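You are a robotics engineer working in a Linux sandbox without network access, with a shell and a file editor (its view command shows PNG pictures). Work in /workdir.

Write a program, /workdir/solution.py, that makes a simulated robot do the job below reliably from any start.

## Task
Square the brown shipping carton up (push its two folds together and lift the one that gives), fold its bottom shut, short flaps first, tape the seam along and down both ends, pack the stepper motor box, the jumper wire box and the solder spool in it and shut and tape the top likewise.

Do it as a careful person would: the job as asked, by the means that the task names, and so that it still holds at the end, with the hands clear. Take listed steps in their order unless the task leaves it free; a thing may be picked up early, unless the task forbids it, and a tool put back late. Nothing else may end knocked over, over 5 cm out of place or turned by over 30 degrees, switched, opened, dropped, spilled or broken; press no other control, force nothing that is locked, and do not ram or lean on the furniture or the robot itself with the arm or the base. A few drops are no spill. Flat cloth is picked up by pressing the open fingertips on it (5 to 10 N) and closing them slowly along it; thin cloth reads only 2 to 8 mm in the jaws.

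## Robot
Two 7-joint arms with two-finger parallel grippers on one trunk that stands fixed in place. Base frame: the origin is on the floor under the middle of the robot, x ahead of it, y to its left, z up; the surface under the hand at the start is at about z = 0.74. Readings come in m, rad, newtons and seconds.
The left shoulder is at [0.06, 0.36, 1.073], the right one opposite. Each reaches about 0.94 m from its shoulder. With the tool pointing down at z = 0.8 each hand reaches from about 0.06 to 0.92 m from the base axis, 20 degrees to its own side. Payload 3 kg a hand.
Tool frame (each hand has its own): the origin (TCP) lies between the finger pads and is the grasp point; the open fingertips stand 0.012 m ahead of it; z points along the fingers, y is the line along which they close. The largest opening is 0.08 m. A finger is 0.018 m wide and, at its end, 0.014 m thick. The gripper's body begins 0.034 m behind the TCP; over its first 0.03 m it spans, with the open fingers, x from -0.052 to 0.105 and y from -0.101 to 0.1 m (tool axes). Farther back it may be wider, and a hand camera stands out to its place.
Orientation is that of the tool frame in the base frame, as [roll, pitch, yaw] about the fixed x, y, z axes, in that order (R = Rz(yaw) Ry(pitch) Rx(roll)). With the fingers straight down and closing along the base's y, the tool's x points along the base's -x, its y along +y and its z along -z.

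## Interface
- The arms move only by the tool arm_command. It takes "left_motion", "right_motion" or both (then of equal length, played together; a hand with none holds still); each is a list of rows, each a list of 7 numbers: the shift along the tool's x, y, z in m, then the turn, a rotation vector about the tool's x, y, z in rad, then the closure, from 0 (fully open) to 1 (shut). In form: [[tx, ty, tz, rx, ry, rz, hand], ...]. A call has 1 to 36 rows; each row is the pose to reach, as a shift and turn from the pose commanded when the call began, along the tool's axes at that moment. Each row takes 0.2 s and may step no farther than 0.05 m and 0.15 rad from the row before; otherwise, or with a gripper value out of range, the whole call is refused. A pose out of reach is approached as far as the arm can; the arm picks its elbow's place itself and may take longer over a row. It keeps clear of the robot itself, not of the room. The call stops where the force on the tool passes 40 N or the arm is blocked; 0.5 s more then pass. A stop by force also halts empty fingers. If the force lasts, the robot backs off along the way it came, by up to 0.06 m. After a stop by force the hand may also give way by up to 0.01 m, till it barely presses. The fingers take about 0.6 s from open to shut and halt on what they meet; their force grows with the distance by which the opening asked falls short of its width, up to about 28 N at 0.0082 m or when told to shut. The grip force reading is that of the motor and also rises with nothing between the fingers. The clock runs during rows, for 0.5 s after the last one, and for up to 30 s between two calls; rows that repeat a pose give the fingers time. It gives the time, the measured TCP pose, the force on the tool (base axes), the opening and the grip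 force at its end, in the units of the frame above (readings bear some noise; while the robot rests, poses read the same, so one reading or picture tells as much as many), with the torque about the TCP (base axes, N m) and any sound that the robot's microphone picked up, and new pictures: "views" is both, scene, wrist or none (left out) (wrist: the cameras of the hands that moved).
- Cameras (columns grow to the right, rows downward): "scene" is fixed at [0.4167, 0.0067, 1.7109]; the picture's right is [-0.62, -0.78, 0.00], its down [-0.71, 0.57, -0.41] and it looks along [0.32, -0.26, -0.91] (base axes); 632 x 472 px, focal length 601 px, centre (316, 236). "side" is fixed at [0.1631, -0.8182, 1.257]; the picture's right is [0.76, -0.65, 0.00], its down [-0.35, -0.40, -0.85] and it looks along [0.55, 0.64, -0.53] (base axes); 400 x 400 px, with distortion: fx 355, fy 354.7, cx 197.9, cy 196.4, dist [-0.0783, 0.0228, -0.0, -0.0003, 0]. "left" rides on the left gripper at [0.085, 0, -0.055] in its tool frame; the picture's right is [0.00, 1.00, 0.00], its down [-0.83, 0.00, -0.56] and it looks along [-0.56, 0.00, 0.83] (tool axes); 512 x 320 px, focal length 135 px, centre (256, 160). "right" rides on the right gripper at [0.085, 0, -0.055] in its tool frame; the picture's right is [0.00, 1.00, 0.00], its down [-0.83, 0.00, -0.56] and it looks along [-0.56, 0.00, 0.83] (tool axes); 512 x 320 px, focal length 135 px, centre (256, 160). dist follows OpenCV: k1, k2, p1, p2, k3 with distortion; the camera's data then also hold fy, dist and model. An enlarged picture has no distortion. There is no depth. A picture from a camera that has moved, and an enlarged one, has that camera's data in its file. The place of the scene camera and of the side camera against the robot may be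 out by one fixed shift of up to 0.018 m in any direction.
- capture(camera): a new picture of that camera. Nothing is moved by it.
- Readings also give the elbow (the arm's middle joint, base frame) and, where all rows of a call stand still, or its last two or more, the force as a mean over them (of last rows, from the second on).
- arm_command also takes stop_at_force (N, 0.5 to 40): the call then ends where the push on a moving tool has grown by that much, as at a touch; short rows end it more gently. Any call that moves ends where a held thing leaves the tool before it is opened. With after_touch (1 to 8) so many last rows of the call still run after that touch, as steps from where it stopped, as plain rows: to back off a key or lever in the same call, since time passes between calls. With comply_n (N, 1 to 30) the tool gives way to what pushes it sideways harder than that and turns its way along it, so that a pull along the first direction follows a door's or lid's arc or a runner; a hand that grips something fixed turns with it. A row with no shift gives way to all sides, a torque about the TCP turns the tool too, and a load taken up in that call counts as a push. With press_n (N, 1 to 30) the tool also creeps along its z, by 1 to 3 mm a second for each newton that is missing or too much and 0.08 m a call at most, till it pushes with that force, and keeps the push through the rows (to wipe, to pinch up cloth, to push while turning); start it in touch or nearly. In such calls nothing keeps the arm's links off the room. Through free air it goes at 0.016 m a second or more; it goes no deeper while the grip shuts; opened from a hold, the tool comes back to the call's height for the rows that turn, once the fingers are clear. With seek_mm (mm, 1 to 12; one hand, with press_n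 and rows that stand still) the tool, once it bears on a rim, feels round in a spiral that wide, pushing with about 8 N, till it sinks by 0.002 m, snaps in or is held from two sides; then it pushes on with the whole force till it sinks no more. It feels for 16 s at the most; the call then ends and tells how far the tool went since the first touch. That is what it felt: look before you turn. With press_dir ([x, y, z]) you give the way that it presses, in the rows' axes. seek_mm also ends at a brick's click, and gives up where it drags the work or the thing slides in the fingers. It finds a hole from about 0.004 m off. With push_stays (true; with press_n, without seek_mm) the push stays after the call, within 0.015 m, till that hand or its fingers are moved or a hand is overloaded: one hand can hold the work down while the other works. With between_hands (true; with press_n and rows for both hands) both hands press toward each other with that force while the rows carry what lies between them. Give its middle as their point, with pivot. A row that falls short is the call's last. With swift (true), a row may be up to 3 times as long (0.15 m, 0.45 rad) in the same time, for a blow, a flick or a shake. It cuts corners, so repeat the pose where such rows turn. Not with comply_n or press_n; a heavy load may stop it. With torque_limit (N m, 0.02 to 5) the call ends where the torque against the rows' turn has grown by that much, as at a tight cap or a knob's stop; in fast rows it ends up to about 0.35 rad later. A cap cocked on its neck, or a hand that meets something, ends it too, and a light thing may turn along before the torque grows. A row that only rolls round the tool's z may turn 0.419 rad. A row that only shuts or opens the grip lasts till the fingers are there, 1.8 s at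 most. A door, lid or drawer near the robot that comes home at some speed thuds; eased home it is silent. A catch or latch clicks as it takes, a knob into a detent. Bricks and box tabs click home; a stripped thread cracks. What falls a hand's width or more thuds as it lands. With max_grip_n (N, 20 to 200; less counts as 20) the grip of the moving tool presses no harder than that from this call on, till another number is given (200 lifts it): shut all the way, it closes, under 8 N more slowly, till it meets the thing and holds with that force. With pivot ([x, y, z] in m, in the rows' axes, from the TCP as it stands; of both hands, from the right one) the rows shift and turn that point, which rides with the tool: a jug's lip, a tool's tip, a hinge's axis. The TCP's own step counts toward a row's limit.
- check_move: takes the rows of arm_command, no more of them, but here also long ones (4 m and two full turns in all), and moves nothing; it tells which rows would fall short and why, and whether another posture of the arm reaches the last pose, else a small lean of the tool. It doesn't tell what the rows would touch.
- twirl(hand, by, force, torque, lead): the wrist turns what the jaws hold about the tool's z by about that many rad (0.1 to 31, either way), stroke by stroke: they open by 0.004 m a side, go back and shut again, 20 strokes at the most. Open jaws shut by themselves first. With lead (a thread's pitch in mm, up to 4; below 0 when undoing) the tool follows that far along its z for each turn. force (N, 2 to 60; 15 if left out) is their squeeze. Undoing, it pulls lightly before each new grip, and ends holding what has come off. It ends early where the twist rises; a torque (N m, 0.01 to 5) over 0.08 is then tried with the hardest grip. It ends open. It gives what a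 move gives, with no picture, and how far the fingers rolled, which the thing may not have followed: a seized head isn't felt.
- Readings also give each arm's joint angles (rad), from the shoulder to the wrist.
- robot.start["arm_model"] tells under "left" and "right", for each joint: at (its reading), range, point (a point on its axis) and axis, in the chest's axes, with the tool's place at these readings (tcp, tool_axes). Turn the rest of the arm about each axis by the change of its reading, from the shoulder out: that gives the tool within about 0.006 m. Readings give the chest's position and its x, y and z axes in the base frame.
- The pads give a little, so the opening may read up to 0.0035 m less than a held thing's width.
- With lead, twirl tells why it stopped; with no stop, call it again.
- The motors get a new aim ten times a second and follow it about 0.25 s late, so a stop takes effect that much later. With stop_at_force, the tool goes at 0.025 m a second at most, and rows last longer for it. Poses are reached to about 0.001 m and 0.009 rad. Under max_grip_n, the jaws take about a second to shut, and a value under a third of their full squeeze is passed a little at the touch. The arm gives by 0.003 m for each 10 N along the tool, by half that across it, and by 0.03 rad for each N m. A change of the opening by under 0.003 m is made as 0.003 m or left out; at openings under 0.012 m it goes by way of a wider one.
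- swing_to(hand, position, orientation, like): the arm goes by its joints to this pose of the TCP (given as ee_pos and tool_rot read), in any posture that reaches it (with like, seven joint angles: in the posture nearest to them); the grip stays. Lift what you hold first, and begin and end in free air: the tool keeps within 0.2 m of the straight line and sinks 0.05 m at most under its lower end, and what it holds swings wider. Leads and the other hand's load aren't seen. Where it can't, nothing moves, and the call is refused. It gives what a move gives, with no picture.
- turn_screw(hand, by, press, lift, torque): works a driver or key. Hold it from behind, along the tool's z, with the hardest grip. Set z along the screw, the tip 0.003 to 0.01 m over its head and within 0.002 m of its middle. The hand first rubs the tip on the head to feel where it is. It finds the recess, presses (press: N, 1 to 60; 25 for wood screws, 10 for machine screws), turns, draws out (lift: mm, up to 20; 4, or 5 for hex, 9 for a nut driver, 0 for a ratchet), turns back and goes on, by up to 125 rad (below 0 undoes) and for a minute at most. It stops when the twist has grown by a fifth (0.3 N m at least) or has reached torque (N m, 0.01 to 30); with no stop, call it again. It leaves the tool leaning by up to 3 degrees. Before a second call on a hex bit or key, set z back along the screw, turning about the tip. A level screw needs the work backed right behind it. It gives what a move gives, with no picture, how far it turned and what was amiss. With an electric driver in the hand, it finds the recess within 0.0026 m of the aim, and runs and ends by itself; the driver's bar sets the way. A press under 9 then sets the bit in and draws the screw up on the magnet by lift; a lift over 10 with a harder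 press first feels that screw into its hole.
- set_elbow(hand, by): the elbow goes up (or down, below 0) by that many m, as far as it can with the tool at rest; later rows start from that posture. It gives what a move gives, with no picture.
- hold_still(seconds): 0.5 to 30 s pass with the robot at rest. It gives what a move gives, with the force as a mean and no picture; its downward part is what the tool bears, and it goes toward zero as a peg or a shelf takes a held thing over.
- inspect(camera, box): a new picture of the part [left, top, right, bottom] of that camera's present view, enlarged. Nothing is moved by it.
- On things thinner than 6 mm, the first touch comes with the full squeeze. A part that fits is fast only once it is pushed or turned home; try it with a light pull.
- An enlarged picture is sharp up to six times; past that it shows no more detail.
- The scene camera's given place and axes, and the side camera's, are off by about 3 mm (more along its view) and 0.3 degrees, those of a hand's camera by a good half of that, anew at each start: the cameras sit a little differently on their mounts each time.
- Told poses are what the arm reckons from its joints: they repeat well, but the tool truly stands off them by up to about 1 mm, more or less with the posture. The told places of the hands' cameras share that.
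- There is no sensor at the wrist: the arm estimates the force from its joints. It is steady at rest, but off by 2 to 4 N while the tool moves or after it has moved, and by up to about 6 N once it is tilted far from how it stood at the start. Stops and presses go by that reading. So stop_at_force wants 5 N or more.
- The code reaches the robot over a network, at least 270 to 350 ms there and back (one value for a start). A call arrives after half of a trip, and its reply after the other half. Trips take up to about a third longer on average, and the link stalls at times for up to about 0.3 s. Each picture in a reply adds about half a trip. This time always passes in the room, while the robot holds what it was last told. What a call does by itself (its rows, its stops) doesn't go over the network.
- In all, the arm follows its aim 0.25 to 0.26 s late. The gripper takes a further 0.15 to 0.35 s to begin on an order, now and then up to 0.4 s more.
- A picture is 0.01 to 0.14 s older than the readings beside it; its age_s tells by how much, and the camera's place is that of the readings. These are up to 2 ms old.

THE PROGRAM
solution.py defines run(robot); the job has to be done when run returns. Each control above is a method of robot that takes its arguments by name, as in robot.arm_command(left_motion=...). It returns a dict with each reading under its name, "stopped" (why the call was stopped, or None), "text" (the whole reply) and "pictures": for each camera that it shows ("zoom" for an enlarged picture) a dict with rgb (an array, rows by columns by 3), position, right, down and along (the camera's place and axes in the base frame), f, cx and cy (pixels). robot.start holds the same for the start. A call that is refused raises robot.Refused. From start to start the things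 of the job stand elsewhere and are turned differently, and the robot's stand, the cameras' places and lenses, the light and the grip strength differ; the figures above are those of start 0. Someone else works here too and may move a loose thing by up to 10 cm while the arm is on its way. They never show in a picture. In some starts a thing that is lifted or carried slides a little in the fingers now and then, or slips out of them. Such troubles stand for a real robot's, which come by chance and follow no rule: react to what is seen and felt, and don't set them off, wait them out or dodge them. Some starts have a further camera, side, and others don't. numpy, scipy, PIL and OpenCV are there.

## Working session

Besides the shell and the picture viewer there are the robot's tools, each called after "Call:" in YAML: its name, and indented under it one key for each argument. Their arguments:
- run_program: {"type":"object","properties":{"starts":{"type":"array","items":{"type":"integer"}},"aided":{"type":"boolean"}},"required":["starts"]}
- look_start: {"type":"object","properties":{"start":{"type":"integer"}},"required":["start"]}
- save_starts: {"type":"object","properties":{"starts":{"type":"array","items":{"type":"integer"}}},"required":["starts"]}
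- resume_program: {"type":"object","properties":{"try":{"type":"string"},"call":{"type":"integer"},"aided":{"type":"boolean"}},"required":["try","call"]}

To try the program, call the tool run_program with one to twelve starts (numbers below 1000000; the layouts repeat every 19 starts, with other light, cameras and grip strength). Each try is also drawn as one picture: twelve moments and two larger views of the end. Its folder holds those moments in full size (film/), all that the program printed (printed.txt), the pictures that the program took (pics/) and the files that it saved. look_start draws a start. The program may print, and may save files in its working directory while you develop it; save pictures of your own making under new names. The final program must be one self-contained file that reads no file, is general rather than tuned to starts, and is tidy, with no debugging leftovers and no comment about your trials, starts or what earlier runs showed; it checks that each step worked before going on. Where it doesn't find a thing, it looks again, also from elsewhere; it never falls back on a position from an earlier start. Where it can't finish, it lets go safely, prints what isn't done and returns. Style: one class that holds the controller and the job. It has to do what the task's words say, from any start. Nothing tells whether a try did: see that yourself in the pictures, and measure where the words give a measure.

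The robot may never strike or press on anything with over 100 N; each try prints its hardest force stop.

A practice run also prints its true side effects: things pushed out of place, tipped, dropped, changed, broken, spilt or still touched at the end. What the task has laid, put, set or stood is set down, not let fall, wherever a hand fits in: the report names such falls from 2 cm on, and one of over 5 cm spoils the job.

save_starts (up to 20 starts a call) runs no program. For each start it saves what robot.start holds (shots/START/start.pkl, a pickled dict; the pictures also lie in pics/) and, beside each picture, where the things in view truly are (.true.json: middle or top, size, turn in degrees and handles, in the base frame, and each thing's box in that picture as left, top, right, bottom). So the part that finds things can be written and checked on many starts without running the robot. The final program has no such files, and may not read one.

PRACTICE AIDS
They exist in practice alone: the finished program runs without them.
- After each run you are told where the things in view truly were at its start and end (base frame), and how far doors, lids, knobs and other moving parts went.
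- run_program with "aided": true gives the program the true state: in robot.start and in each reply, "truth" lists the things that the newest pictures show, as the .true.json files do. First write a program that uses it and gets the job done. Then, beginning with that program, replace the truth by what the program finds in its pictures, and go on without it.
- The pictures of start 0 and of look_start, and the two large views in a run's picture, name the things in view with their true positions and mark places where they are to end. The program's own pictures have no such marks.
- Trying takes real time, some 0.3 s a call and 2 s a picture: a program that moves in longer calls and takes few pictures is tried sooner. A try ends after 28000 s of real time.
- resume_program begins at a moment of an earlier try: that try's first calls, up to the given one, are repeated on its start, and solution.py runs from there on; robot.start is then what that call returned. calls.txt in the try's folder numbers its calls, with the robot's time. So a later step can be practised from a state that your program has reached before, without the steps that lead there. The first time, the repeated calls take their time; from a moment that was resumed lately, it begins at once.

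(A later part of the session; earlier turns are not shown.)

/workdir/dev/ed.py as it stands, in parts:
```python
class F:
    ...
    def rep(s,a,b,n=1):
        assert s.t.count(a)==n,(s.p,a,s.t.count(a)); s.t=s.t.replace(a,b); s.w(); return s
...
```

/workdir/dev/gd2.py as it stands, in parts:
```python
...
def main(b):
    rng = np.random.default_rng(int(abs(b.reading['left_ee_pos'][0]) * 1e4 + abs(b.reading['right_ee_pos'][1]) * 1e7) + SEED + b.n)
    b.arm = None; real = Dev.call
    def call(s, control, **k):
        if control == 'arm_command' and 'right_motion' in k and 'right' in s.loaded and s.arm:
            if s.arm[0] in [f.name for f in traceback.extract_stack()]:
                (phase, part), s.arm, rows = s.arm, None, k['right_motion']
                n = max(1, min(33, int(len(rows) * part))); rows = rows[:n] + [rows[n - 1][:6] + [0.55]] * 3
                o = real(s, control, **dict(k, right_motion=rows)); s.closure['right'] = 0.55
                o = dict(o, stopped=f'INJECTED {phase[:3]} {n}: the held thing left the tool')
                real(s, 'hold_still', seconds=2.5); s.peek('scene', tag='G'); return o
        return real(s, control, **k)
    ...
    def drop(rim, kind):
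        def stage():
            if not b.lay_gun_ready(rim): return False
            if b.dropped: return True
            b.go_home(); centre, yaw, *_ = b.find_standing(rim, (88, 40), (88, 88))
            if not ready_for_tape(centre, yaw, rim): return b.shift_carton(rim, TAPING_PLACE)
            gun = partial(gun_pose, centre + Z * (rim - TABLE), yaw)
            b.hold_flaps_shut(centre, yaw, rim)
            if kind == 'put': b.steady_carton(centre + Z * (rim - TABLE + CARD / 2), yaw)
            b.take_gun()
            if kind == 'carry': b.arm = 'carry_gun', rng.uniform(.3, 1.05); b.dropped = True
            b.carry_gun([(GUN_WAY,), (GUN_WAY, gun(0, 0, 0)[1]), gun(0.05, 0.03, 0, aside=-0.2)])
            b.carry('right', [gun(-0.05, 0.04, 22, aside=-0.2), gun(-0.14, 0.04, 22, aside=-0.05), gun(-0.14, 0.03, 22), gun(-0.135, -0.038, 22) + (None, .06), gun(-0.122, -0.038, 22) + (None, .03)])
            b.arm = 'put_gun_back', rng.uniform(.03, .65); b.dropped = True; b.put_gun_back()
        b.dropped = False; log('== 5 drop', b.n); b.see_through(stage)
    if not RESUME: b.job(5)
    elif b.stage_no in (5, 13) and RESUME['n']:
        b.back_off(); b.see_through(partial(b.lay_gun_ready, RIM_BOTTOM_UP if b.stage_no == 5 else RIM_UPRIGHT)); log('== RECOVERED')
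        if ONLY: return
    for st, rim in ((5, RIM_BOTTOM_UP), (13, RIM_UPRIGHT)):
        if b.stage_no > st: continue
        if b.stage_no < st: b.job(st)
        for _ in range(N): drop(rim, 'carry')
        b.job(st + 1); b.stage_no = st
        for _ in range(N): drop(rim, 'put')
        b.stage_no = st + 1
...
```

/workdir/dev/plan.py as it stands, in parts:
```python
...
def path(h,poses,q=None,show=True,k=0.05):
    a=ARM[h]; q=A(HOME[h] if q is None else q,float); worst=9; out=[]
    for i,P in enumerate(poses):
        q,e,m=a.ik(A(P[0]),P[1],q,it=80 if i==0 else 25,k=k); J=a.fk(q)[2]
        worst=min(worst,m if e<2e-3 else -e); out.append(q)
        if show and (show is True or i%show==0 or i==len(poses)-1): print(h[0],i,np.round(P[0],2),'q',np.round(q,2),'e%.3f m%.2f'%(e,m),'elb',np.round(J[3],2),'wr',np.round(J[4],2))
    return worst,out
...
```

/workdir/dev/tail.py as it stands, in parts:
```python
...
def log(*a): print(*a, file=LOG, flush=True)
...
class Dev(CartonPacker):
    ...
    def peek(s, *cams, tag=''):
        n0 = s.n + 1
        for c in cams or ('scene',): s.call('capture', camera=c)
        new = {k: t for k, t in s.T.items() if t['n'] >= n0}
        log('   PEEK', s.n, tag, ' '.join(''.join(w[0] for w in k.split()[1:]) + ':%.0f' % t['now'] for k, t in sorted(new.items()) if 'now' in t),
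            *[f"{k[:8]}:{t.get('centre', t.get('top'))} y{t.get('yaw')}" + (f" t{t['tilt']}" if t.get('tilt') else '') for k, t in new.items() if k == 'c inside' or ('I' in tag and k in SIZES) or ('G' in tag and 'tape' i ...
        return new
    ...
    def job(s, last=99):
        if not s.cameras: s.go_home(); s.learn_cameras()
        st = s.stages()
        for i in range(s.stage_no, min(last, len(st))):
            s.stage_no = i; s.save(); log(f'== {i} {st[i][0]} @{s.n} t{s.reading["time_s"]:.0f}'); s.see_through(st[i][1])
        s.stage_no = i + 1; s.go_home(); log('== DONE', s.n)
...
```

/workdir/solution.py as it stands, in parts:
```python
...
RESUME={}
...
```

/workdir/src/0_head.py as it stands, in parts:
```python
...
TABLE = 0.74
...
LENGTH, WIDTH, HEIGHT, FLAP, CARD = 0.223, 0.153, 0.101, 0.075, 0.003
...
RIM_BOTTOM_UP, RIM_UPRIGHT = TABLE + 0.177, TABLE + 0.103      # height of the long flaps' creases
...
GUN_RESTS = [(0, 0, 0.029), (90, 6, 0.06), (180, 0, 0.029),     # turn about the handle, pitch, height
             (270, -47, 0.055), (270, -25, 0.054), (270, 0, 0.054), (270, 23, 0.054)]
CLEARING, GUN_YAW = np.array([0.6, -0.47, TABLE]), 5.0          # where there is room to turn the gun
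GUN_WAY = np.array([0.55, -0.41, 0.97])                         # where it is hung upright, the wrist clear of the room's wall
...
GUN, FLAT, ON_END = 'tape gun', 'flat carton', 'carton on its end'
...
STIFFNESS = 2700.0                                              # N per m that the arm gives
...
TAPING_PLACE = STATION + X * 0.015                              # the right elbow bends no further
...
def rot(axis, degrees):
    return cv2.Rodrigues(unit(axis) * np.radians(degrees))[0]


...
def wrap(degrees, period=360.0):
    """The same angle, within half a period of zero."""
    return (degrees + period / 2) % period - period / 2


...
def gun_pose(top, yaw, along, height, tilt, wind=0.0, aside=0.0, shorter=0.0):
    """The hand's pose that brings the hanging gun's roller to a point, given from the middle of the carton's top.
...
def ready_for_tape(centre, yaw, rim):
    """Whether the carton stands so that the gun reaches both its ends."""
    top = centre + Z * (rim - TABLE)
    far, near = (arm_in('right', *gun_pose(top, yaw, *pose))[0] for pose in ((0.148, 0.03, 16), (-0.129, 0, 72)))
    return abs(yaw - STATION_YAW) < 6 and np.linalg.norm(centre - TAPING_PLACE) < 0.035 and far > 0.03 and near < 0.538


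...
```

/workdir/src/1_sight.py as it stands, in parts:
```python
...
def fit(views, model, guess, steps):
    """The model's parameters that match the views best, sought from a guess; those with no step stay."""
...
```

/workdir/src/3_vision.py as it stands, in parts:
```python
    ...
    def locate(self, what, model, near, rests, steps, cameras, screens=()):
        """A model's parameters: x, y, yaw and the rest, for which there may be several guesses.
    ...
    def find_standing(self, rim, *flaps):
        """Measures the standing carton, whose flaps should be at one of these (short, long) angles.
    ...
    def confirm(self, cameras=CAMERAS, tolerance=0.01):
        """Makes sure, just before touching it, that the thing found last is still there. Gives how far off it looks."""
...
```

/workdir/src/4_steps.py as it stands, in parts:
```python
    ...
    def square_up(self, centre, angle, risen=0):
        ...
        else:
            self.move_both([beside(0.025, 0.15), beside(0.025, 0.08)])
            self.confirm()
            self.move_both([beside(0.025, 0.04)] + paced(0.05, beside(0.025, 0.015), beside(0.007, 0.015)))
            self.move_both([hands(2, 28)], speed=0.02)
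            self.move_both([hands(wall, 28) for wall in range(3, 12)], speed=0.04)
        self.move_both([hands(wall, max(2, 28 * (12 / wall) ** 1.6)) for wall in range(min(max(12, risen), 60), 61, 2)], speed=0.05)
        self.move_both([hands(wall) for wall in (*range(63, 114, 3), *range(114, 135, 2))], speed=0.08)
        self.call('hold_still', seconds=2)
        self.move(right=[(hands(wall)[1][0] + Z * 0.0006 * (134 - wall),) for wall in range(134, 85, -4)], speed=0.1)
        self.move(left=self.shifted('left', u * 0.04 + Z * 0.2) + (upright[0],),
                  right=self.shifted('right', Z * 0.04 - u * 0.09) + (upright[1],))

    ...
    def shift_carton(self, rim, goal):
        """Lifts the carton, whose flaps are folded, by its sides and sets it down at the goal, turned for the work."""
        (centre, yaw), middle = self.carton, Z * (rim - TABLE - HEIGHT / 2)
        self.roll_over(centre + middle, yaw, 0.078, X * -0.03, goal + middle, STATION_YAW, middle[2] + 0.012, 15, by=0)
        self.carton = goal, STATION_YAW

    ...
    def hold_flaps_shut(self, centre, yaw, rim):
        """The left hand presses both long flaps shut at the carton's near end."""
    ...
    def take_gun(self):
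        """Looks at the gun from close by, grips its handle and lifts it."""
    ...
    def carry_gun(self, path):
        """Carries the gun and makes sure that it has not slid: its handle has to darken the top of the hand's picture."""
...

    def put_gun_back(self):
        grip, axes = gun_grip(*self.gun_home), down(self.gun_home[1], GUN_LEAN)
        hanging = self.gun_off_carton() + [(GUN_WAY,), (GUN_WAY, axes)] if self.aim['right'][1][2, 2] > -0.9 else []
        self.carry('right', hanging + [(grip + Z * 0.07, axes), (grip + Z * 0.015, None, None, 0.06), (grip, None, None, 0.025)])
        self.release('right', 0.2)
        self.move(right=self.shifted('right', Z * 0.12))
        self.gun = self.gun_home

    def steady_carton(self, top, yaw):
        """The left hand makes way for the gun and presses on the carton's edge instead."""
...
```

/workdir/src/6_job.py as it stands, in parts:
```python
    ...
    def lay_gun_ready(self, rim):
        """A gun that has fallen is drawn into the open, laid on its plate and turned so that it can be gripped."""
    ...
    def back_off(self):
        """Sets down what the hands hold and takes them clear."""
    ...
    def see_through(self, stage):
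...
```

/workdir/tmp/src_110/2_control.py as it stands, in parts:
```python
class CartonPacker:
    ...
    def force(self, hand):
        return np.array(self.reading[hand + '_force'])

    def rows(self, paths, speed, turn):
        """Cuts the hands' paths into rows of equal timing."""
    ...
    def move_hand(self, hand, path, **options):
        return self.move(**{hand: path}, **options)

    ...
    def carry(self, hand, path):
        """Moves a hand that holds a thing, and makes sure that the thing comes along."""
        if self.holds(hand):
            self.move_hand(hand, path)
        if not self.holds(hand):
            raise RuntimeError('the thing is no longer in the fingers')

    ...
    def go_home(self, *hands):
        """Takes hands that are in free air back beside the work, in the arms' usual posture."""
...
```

```bash
cd /workdir; ls runs/118_start12 | head; ls runs/118_start12/pics | tail -5; python3 tmp/mont.py tmp/a.jpg 1 1.4 runs/118_start12/m920.jpg runs/118_start12/m922.jpg; cat src/1_sight.py
```

```text
calls.txt
film
film.png
log.txt
m012.jpg
m013.jpg
m018.jpg
m023.jpg
m028.jpg
m030.jpg
988_zoom.png
989_zoom.json
989_zoom.png
991_zoom.json
991_zoom.png
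def block(xs, ys, zs):
    return np.array(list(product(xs, ys, zs)), float)


def disc(x, y, z, radius):
    return np.array([(x + radius * cos(angle), y + radius * sin(angle), z) for angle in range(0, 360, 15)])


def drum(x, y, radius):
    return np.r_[disc(x, y, -0.024, radius), disc(x, y, 0.024, radius)]


def placed(layers, x, y, yaw, height=0.0):
    """A model is a list of layers, each a colour and the convex parts that show it. This puts one on the table."""
    axes = rot(Z, yaw)
    return [(colour, [part @ axes.T + (x, y, TABLE + height) for part in parts]) for colour, parts in layers]


HANDLE, ROLL = block((-0.183, -0.063), (-0.04, -0.018), (-0.0155, 0.0155)), drum(0, 0, 0.055)
NOSE = np.r_[drum(0.11, -0.0595, 0.012), drum(0.025, -0.02, 0.02)]
PLATE = np.array([(x, y, -0.028) for x, y in ((-0.071, -0.047), (-0.071, 0.014), (0.06, 0.012), (0.124, -0.044), (0.119, -0.053))])
HIDDEN_BY = np.empty((0, 3))                                    # in a list of parts: the faces after it hide the rest
LOOKS = {
    JUMPER: [('dark green', [block((-0.0525, 0.0525), (-0.024, 0.024), (0, 0.03))]),
             ('mint', [block((-0.0525, -0.0265), (-0.024, 0.024), [0.03])])],
    SPOOL: [('blue', [np.r_[disc(0, 0, 0.03, 0.027)[[k - 1, k]], disc(0, 0, 0.03, 0.02)[[k - 1, k]]] for k in range(24)]),
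            ('pale', [disc(0, 0, 0.03, 0.0195)])],
    STEPPER: [('mint', [block((-0.025, -0.012), (-0.028, 0.028), [0.048])]),
              ('green', [block((-0.025, 0.025), (-0.028, 0.028), (0.036, 0.048)), HIDDEN_BY,
                         block((-0.012, 0.025), (0.028, -0.028), [0.048])]),
              ('pale', [block((-0.025, 0.025), (-0.028, 0.028), [0.048])])],
    FLAT: [('brown', [block((-FLAT_LENGTH / 2, FLAT_LENGTH / 2), (-FLAT_WIDTH / 2, FLAT_WIDTH / 2), (0.002, 0.009))])],
    ON_END: [('brown', [block((-0.126, 0.053), (-0.078, 0.078), (0, 0.226))])]}

# From close by the things lie in the hand's shadow, where only their hues tell.
HUES = {JUMPER: LOOKS[JUMPER][:1], SPOOL: LOOKS[SPOOL][:1], STEPPER: LOOKS[STEPPER][1:2]}


def first_steps(name):
    return (0.015, 0.015, 6) if name == FLAT else (0.006, 0.006, 8 * (name != SPOOL))


def resting_gun(x, y, yaw, turn, pitch, height):
    """The tape gun, turned about its handle from lying on its plate."""
    parts = [HANDLE, ROLL] + [NOSE] * int(turn != 180) + [HIDDEN_BY, PLATE]
    parts = [part @ (rot(Y, -pitch) @ rot(X, turn)).T for part in parts]
    return placed([('red', parts[:1]), ('warm', parts)], x, y, yaw, height)


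def lying_carton(x, y, yaw, wall):
    """The carton on its long side, its short walls raised by this angle; x, y are the middle of that side."""
    section = [(end * LENGTH / 2 - up * WIDTH * cos(wall), up * (CARD + WIDTH * abs(sin(wall))))
               for end, up in product((-1, 1), (0, 1))]
    return placed([('brown', [np.array([(u, side * FLAT_WIDTH / 2, z) for u, z in section for side in (-1, 1)])])], x, y, yaw)


def standing_carton(rim, x, y, yaw, skew, short, long):
    """The carton with its upper flaps turned in by these angles."""
    half = np.array([LENGTH, WIDTH]) / 2
    parts = [block((-half[0], half[0]), (-half[1], half[1]), [0])] * (rim == RIM_UPRIGHT)
    for side, (axis, angle, hinge) in product((-1, 1), ((0, short, rim - CARD), (1, long, rim))):
        faces, width = half[axis] + np.array([-CARD, CARD]) / 2, half[1 - axis] + CARD / 2
        wall = block(side * faces, (-width, width), (0, hinge - TABLE))
        flap = np.array([(side * (face - reach * sin(angle)), end * (width - CARD), hinge - TABLE + reach * cos(angle))
                         for face, reach, end in product(faces, (0, FLAP), (-1, 1))])
        parts += [part[:, [axis, 1 - axis, 2]] for part in (wall, flap)]
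    return placed([('brown', [part + np.outer(part[:, 1] * sin(skew), X) for part in parts])], x, y, yaw)


def project(camera, points):
    offset = points - camera['position']
    depth = np.maximum(offset @ camera['along'], 0.005)[..., None]
    return offset @ np.transpose([camera['right'], camera['down']]) / depth * camera['f'] + (camera['cx'], camera['cy'])


def back_project(camera, pixel, height):
    ray = np.array([(pixel[0] - camera['cx']) / camera['f'], (pixel[1] - camera['cy']) / camera['f'], 1])
    ray = ray @ np.array([camera['right'], camera['down'], camera['along']])
    return camera['position'] + ray * (height - camera['position'][2]) / ray[2]


def silhouette(view, parts):
    mask, shade = np.zeros(view['rgb'].shape[:2], np.uint8), 1
    for part in parts:
        if not len(part):
            shade = 0
        elif shade or np.linalg.det(part[:3] - view['position']) < 0:       # a face hides only with its outer side
            corners = np.clip(project(view, part) - 0.5, -9000, 9000) * 16
            cv2.fillConvexPoly(mask, cv2.convexHull(corners.astype(np.int32)), shade, shift=4)
    return mask


def tints(picture):
    """The logarithms of red to green, of blue to green and of the brightness."""
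    light = np.log(cv2.GaussianBlur(picture['rgb'].astype(np.float32), (0, 0), 0.8) + 4)
    return np.dstack([light[..., 0] - light[..., 1], light[..., 2] - light[..., 1], light.mean(axis=2)])


def colour_cast(picture):
    """The tint in which a camera shows the grey table."""
    points = block(np.arange(0.42, 0.79, 0.01), np.arange(-0.6, 0.24, 0.01), [TABLE])
    pixels = project(picture, points).astype(int)
    pixels = pixels[(pixels >= 0).all(axis=1) & (pixels < picture['rgb'].shape[1::-1]).all(axis=1)]
    samples = tints(picture)[pixels[:, 1], pixels[:, 0]]
    samples = samples[samples[:, 2] > np.median(samples[:, 2]) - 0.8]
    warmth = samples[:, 0] - samples[:, 1]
    return np.median(samples[abs(warmth - np.percentile(warmth, 30)) < 0.08], axis=0) * [1, 1, 0]


def colour_maps(picture, cast, scale):
    """For each colour a map from -1 (not it) to 1; scale is the size of a pixel on the things."""
    red, blue, light = cv2.split(tints(picture) - np.float32(cast))
    coarse = cv2.resize(np.uint8(light * 40), None, fx=scale / 0.006, fy=scale / 0.006, interpolation=cv2.INTER_AREA)
    light -= cv2.resize(cv2.medianBlur(coarse, 27).astype(np.float32) + 0.5, light.shape[::-1]) / 40
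    green, pale = (-red - 0.14) / 0.12, (light - 0.13) / 0.12
    mint = np.minimum(green, (light + 0.3) / 0.25)
    maps = {'brown': np.minimum.reduce([(-blue - 0.2 * red - 0.112) / 0.07, red / 0.06, (0.65 - red) / 0.15]),
            'red': (red + 0.6 * blue - 0.35) / 0.25, 'warm': (red - 0.16) / 0.12,
            'green': green, 'mint': mint, 'pale': np.maximum(pale, mint),
            'dark green': np.maximum(green, (-light - 0.75) / 0.3), 'blue': np.minimum(blue - red - 0.25, blue - 0.18) / 0.2}
    return {colour: cv2.GaussianBlur(np.clip(values, -1, 1), (0, 0), max(0.6, 0.0008 / scale)) for colour, values in maps.items()}


def match(views, layers):
    """The area of the right colour that a model covers in the views, less that of the wrong one."""
    total = 0.0
    for view, (colour, parts) in product(views, layers):
        mask = silhouette(view, parts)
        total += cv2.mean(view[colour], mask)[0] * cv2.countNonZero(mask) * view['scale'] ** 2
    return total


def likeness(views, layers):
    """From 0 to 1, how well a model's layers agree with the patches of their colours, as far as they are in sight."""
    shares = []
    for colour, parts in layers:
        common, union, seen = 0, 1e-6, 0
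        for view in views:
            inside = silhouette(view, parts) > 0
            near = cv2.distanceTransform(np.uint8(~inside), cv2.DIST_L2, 3) < 0.2 * np.sqrt(inside.sum())
            common += np.sum(inside & (view[colour] > 0)) * view['scale'] ** 2
            union += np.sum(inside & (view[colour] < 0) | near & (view[colour] > 0)) * view['scale'] ** 2
            seen = max(seen, np.sum(inside & (view[colour] != 0)) / (np.sum(inside) + 20))
        shares.append(common / union * min(1, seen / 0.35))
    return np.prod(shares) ** (1 / len(shares))


def fit(views, model, guess, steps):
    """The model's parameters that match the views best, sought from a guess; those with no step stay."""
    guess, steps = np.array(guess, float), np.diag(steps)[np.flatnonzero(steps)]
    for size in (1, 0.3):
        simplex = np.vstack([np.zeros(len(steps)), np.eye(len(steps))]) * size
        guess = guess + minimize(lambda change: -match(views, model(*(guess + change @ steps))), simplex[0], method='Nelder-Mead',
                                 options={'initial_simplex': simplex, 'xatol': 0.03, 'fatol': 1, 'maxfev': 300}).x @ steps
    return guess
```

View /workdir/tmp/a.jpg

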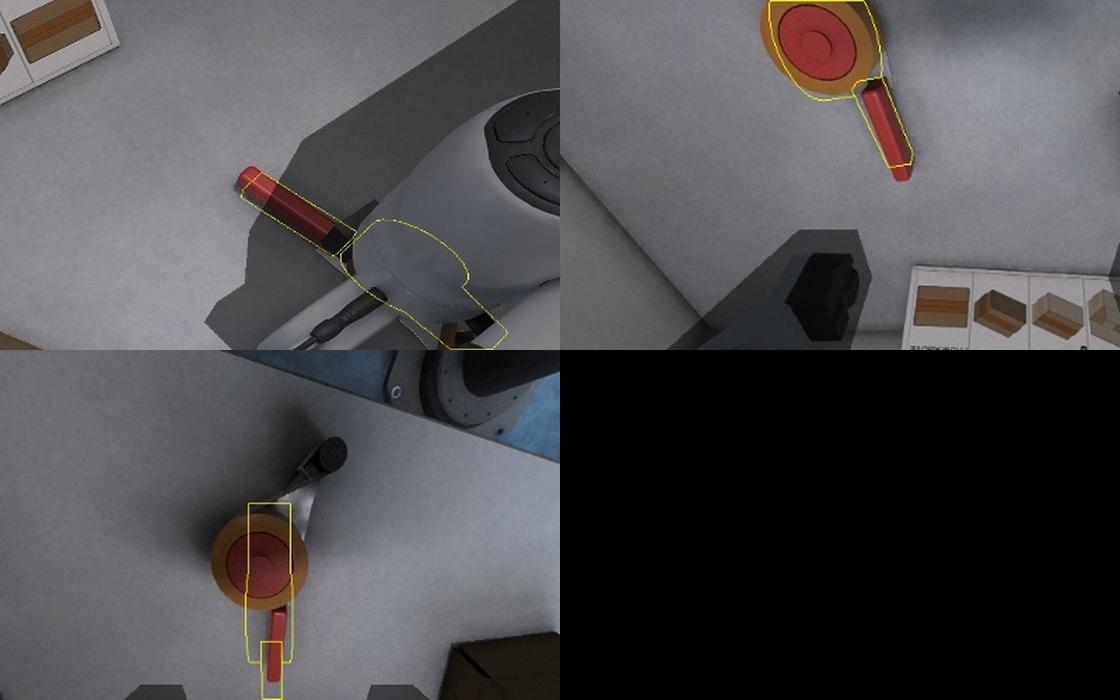

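```bash
cd /workdir; for p in "12 350 366" "12 746 760" "14 360 392" "12 436 446"; do set -- $p; echo "--- $p"; awk -v a=$2 -v b=$3 '{ if (match($0,/^(#|   [ms])[0-9]+/)) { s=substr($0,RSTART,RLENGTH); gsub(/[^0-9]/,"",s); n=s+0 } if (n>=a && n<=b) print }' runs/118_start$1/log.txt | cut -c1-200; done; tail -12 runs/118_start14/log.txt | cut -c1-200
```

```text
--- 12 350 366
#350 t580 go_home |r e[0,0,0] F[-1,0,0]
   m353 meas slr q93 (0.598,-0.047,22,3,105,53) d0 standing err(1,0,0.5) T bbf:53 btf:2 bw:93 fbf:53 lbf:91 rbf:96
   m355 meas sr q83 (0.561,-0.353,7,180,0,0) d16 tape gun err(-2,-1,0.2) tilt176 dz6
#356 t589 reach_in |l e[0,0,0] F[1,-1,1] |r e[0,0,0] F[-2,1,1]
   m357 conf r q83 (0.561,-0.353,7,180,0,0) d0 tape gun err(-1,-1,0.2) tilt176 dz6
!! Starting over, since a move was cut short (stopped in row 13 (right hand): the force on the tool passed its limit at 40 N (the readings are from after the stop); the commanded pose is now the measu
#358 t593 slide_gun |r e[0,0,0] F[-1,0,1] stopped in row 13 (right hand): the force on the tool passed its limit at 40 N (the readings are from after the stop); the commanded pose is
#359 t596 back_off |l e[0,0,0] F[1,-1,1] |r e[-1,0,0] F[-2,1,-1]
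#360 t598 go_home |l e[-1,0,0] F[2,-1,1] |r e[-1,0,0] F[-1,1,0]
#361 t599 go_home |l e[0,0,0] F[0,0,0]
#362 t601 go_home |r e[0,0,0] F[-1,0,0]
   m365 meas slr q93 (0.598,-0.047,22,3,101,53) d0 standing err(1,0,0.3) T bbf:53 btf:2 bw:93 fbf:53 lbf:91 rbf:96
--- 12 746 760
#746 t1360 go_home |l e[0,0,0] F[0,0,-1]
#747 t1362 go_home |r e[0,1,0] F[-2,0,0]
   m750 meas slr q95 (0.610,-0.050,24,2,92,87) d0 standing err(2,0,-0.4) T bw:92 lbf:92 rbf:96
   m752 meas sr q78 (0.330,-0.370,149,180,0,0) d2 tape gun err(-7,-1,1.9) tilt176 dz6
#753 t1370 reach_in |l e[0,0,0] F[0,-2,0] |r e[-1,0,0] F[-1,0,0]
   m754 conf r q69 (0.331,-0.371,149,180,0,0) d1 tape gun err(-6,-1,2.3) tilt176 dz6
!! Starting over, since a move was cut short (stopped in row 13 (right hand): the force on the tool passed its limit at 40 N (the readings are from after the stop); the commanded pose is now the measu
#755 t1374 slide_gun |r e[0,0,0] F[-1,2,2] stopped in row 13 (right hand): the force on the tool passed its limit at 40 N (the readings are from after the stop); the commanded pose is
#756 t1377 back_off |l e[0,0,0] F[1,-3,-1] |r e[1,-1,0] F[-1,-2,-2]
#757 t1379 go_home |l e[0,0,0] F[1,-1,-1] |r e[0,0,-1] F[-1,-1,-1]
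#758 t1380 go_home |l e[0,-1,0] F[1,0,-1]
#759 t1381 go_home |r e[0,0,0] F[-1,0,-1]
--- 14 360 392
#360 t608 go_home |l e[0,0,0] F[1,2,-3] |r e[0,0,-1] F[1,2,-3]
#361 t610 go_home |l e[0,0,0] F[0,1,-1]
#362 t614 go_home |r e[0,0,0] F[1,-1,-1]
   m365 meas slr q92 (0.593,-0.024,20,3,102,51) d1 standing err(2,4,0.1) T bbf:53 bw:93 fbf:53 ftf:2 lbf:92 rbf:96
   m367 meas sr q86 (0.596,-0.319,12,180,0,0) d11 tape gun err(-2,3,0.9) tilt176 dz6
#368 t622 reach_in |l e[0,0,0] F[0,-2,-1] |r e[0,0,0] F[1,0,0]
   m369 conf r q85 (0.596,-0.320,12,180,0,0) d1 tape gun err(-1,2,0.9) tilt176 dz6
!! Starting over, since a move was cut short (stopped in row 17 (right hand): the force on the tool passed its limit at 40 N (the readings are from after the stop); the commanded pose is now the measu
#370 t627 slide_gun |r e[0,0,0] F[-1,1,1] stopped in row 17 (right hand): the force on the tool passed its limit at 40 N (the readings are from after the stop); the commanded pose is
#371 t630 back_off |l e[0,0,0] F[0,0,-2] |r e[-1,0,-1] F[0,-1,-2]
#372 t631 go_home |l e[0,-1,-1] F[0,1,-1] |r e[-1,1,-1] F[2,2,-3]
#373 t633 go_home |l e[0,-1,0] F[0,1,-1]
#374 t634 go_home |r e[0,-1,-1] F[2,0,-1]
   m377 meas slr q91 (0.593,-0.024,20,3,77,51) d0 standing err(2,4,0.1) T bbf:53 bw:93 fbf:53 ftf:2 lbf:92 rbf:96
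   m379 meas sr q82 (0.596,-0.383,11,180,0,0) d64 tape gun err(-2,1,-0.3) tilt176 dz6
#380 t643 reach_in |l e[-1,0,0] F[-1,0,-1] |r e[0,0,0] F[1,0,0]
   m381 conf r q85 (0.596,-0.384,11,180,0,0) d1 tape gun err(-2,-0,-0.3) tilt176 dz6
!! Starting over, since a move was cut short (stopped in row 16 (right hand): the force on the tool passed its limit at 40 N (the readings are from after the stop); the commanded pose is now the measu
#382 t648 slide_gun |r e[0,0,0] F[0,0,1] stopped in row 16 (right hand): the force on the tool passed its limit at 40 N (the readings are from after the stop); the commanded pose is
#383 t651 back_off |l e[0,0,0] F[1,-2,-2] |r e[0,0,0] F[1,0,0]
#384 t652 go_home |l e[0,-1,0] F[-1,2,-1] |r e[0,1,-1] F[1,0,-2]
#385 t654 go_home |l e[0,0,0] F[4,1,-2]
#386 t656 go_home |r e[0,0,0] F[1,0,-2]
   m389 meas slr q91 (0.593,-0.024,20,3,70,52) d0 standing err(2,4,0.4) T bbf:53 bw:93 fbf:53 ftf:2 lbf:92 rbf:96
   m391 meas sr q58 (0.589,-0.439,3,90,6,0) d57 tape gun err(0,-22,-8.3) tilt176 dz6
#392 t662 locate |r e[1,0,0] F[1,0,-2]
--- 12 436 446
#436 t746 go_home |r e[1,0,0] F[-1,1,-1]
   m439 meas slr q93 (0.598,-0.048,22,2,99,53) d1 standing err(1,0,-0.2) T bbf:53 btf:2 bw:93 fbf:53 ftf:2 lbf:91 rbf:96
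   m441 meas sr q0 (0.924,-1.355,-114,270,-25,0) d917 tape gun
#442 t752 locate |r e[1,0,0] F[0,0,-1]
   s443 scene q79 (0.806,-0.078,255,0,0,0) tape gun
   s444 right q0 
   m446 meas sr q79 (0.803,-0.077,254,0,0,0) d2 tape gun
!! Starting over, since a move was cut short (a pose is out of reach).
  File "solution.py", line 466, in move_hand
    return self.move(**{hand: path}, **options)
           ~~~~~~~~~^^^^^^^^^^^^^^^^^^^^^^^^^^^
  File "solution.py", line 445, in move
    reply = self.call('arm_command', **motions, **options)
  File "solution.py", line 1607, in call
    n = max(1, min(33, int(len(rows) * part))); rows = rows[:n] + [rows[n - 1][:6] + [0.55]] * 3
                                                                   ~~~~^^^^^^^
IndexError: list index out of range

#991 t1792 take_gun |r e[-1,0,0] F[0,0,-7] gap21.8
   PEEK 994 IG bbf:90 btf:90 bw:92 fbf:90 ftf:90 lbf:90 ltf:93 lw:88 rbf:93 rtf:98 stepper :[0.591, -0.054, 0.797] y111.0 c inside:[0.576, -0.036, 0.748] y21.0 jumper w:[0.577, -0.021, 0.758] y21.0 so
```

```bash
cd /workdir; cat dev/ed.py; cp -r src tmp/src_118; python3 - <<'P'
import sys; sys.path.insert(0,'dev')
from ed import F
F('4').rep('''        press = press + self.confirm([hand], 0.02)
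        self.move_hand(hand, [(press + back / 5, None, None, 0.08), (press, None, None, 0.015),
                              (press + goal - place, None, None, 0.08), (press + goal - place + Z * 0.2,)])
''','''        press, weight = press + self.confirm([hand], 0.02), self.force(hand)[2]
        self.move_hand(hand, [(press + back / 5, None, None, 0.08), (press, None, None, 0.015)])
        press = press + Z * np.clip((self.force(hand)[2] - weight - 12) / STIFFNESS, -0.003, 0.009)
        self.move_hand(hand, [(press,), (press + goal - place, None, None, 0.08), (press + goal - place + Z * 0.2,)])
''')
F('4').rep('''        """Waypoints that take the hanging gun off the carton, wherever its roller is."""''',
'''        """Waypoints that take the hanging gun off the carton: upwards, but sideways from the end by the table's edge."""''')
F('4').rep('''        out, clear = rot(Z, yaw) @ X * np.sign(along) * 0.02, RIM_BOTTOM_UP - TABLE + room
        return [(tcp + out, None, None, 0.06), (tcp + out + Z * max(0, clear - height),),
                gun_pose(''','''        sideways = along < -LENGTH / 2
        out, clear = tcp + rot(Z, yaw) @ X * np.sign(along) * 0.02, height if sideways else RIM_BOTTOM_UP - TABLE + room
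        return [(out, None, None, 0.06), (out + rot(Z, yaw) @ Y * -0.12 * sideways + Z * max(0, clear - height),),
                gun_pose(''')
F('3').rep('''        if self.locate(GUN, resting_gun, self.gun, GUN_RESTS, (0.006, 0.006, 8, 0, 0, 0), cameras, screens)[3] % 180:
            self.found = fit(self.views, resting_gun, self.found, (0.006, 0.006, 8, 0, 8, 0))
        x, y, yaw, turn, pitch, _ = self.found
        self.gun = np.array([x, y, TABLE]), GUN_YAW + wrap(yaw - GUN_YAW)
        return *self.gun, turn, pitch
''','''        for _ in range(2):                                      # once more if it lies at the pictures' margin
            if self.locate(GUN, resting_gun, self.gun, GUN_RESTS, (0.006, 0.006, 8, 0, 0, 0), cameras, screens)[3] % 180:
                self.found = fit(self.views, resting_gun, self.found, (0.006, 0.006, 8, 0, 8, 0))
            x, y, yaw, turn, pitch, _ = self.found
            last, self.gun = self.gun, (np.array([x, y, TABLE]), GUN_YAW + wrap(yaw - GUN_YAW))
            if not last or np.linalg.norm(self.gun[0] - last[0]) < 0.04:
                break
        return *self.gun, turn, pitch
''')
P
cat > dev/gd3.py <<'P'
CAP = 2000
def main(b):
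    rng = np.random.default_rng(int(abs(b.reading['left_ee_pos'][0]) * 1e4 + abs(b.reading['right_ee_pos'][1]) * 1e7) + SEED + b.n)
    b.arm = None; real = Dev.call
    def call(s, control, **k):
        if control == 'arm_command' and 'right_motion' in k and 'right' in s.loaded and s.arm:
            if s.arm[0] in [f.name for f in traceback.extract_stack()]:
                (phase, n), s.arm, rows = s.arm, None, k['right_motion']
                n = min(n, len(rows), 33); rows = [r[:6] + [0.55 if i >= n - 2 else r[6]] for i, r in enumerate(rows[:n + 2])] + [rows[:n + 2][-1][:6] + [.55]]
                o = real(s, control, **dict(k, right_motion=rows)); s.closure['right'] = 0.55
                o = dict(o, stopped=f'INJECTED {phase[:3]} {n}: the held thing left the tool')
                real(s, 'hold_still', seconds=2.5); s.peek('scene', tag='G'); return o
        return real(s, control, **k)
    Dev.call = call
    def drop(rim):
        def stage():
            if not b.lay_gun_ready(rim): return False
            if b.dropped: return True
            b.go_home(); centre, yaw, *_ = b.find_standing(rim, (88, 40), (88, 88))
            if not ready_for_tape(centre, yaw, rim): return b.shift_carton(rim, TAPING_PLACE)
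            gun = partial(gun_pose, centre + Z * (rim - TABLE), yaw)
            b.hold_flaps_shut(centre, yaw, rim)
            b.steady_carton(centre + Z * (rim - TABLE + CARD / 2), yaw)
            b.take_gun()
            b.carry_gun([(GUN_WAY,), (GUN_WAY, gun(0, 0, 0)[1]), gun(0.05, 0.03, 0, aside=-0.2)])
            b.carry('right', [gun(-0.05, 0.04, 22, aside=-0.2), gun(-0.14, 0.04, 22, aside=-0.05), gun(-0.14, 0.03, 22), gun(-0.135, -0.038, 22) + (None, .06), gun(-0.122, -0.038, 22) + (None, .03)])
            b.arm = 'put_gun_back', int(rng.integers(1, 9)); b.dropped = True; b.put_gun_back()
        b.dropped = False; log('== 5 drop', b.n); b.see_through(stage)
    if RESUME and b.stage_no in (5, 13):
        b.back_off(); b.see_through(partial(b.lay_gun_ready, RIM_BOTTOM_UP if b.stage_no == 5 else RIM_UPRIGHT)); log('== RECOVERED'); return
    for st, rim in ((5, RIM_BOTTOM_UP), (13, RIM_UPRIGHT)):
        b.job(st + 1); b.stage_no = st
        for _ in range(N): drop(rim)
        b.stage_no = st + 1
SEED = 3; N = 2
P
dev/build.sh dev/gd3.py; grep -n "np.sign(along)" -B6 -A4 src/4_steps.py
```

```text
class F:
    def __init__(s,n):
        import glob; s.p=glob.glob(f'/workdir/src/{n}*.py')[0]; s.t=open(s.p).read()
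    def rep(s,a,b,n=1):
        assert s.t.count(a)==n,(s.p,a,s.t.count(a)); s.t=s.t.replace(a,b); s.w(); return s
    def cut(s,a,b,new):
        i=s.t.index(a); j=s.t.index(b,i) if b else len(s.t); s.t=s.t[:i]+new+s.t[j:]; s.w(); return s
    def w(s): open(s.p,'w').write(s.t)
290-    def gun_off_carton(self, room=0.04):
291-        """Waypoints that take the hanging gun off the carton: upwards, but sideways from the end by the table's edge."""
292-        (centre, yaw), (tcp, axes) = self.carton, self.aim['right']
293-        roller = tcp + axes @ down(0, GUN_LEAN).T @ (GUN_ROLLER - GUN_GRIP)
294-        along, aside, height = (roller - centre) @ rot(Z, yaw)
295-        sideways = along < -LENGTH / 2
296:        out, clear = tcp + rot(Z, yaw) @ X * np.sign(along) * 0.02, height if sideways else RIM_BOTTOM_UP - TABLE + room
297-        return [(out, None, None, 0.06), (out + rot(Z, yaw) @ Y * -0.12 * sideways + Z * max(0, clear - height),),
298-                gun_pose(centre, yaw, np.clip(along, -0.05, 0.05), clear, 0, aside=-0.23)] * bool(aside > -0.18)
299-
300-    def put_gun_back(self):
```

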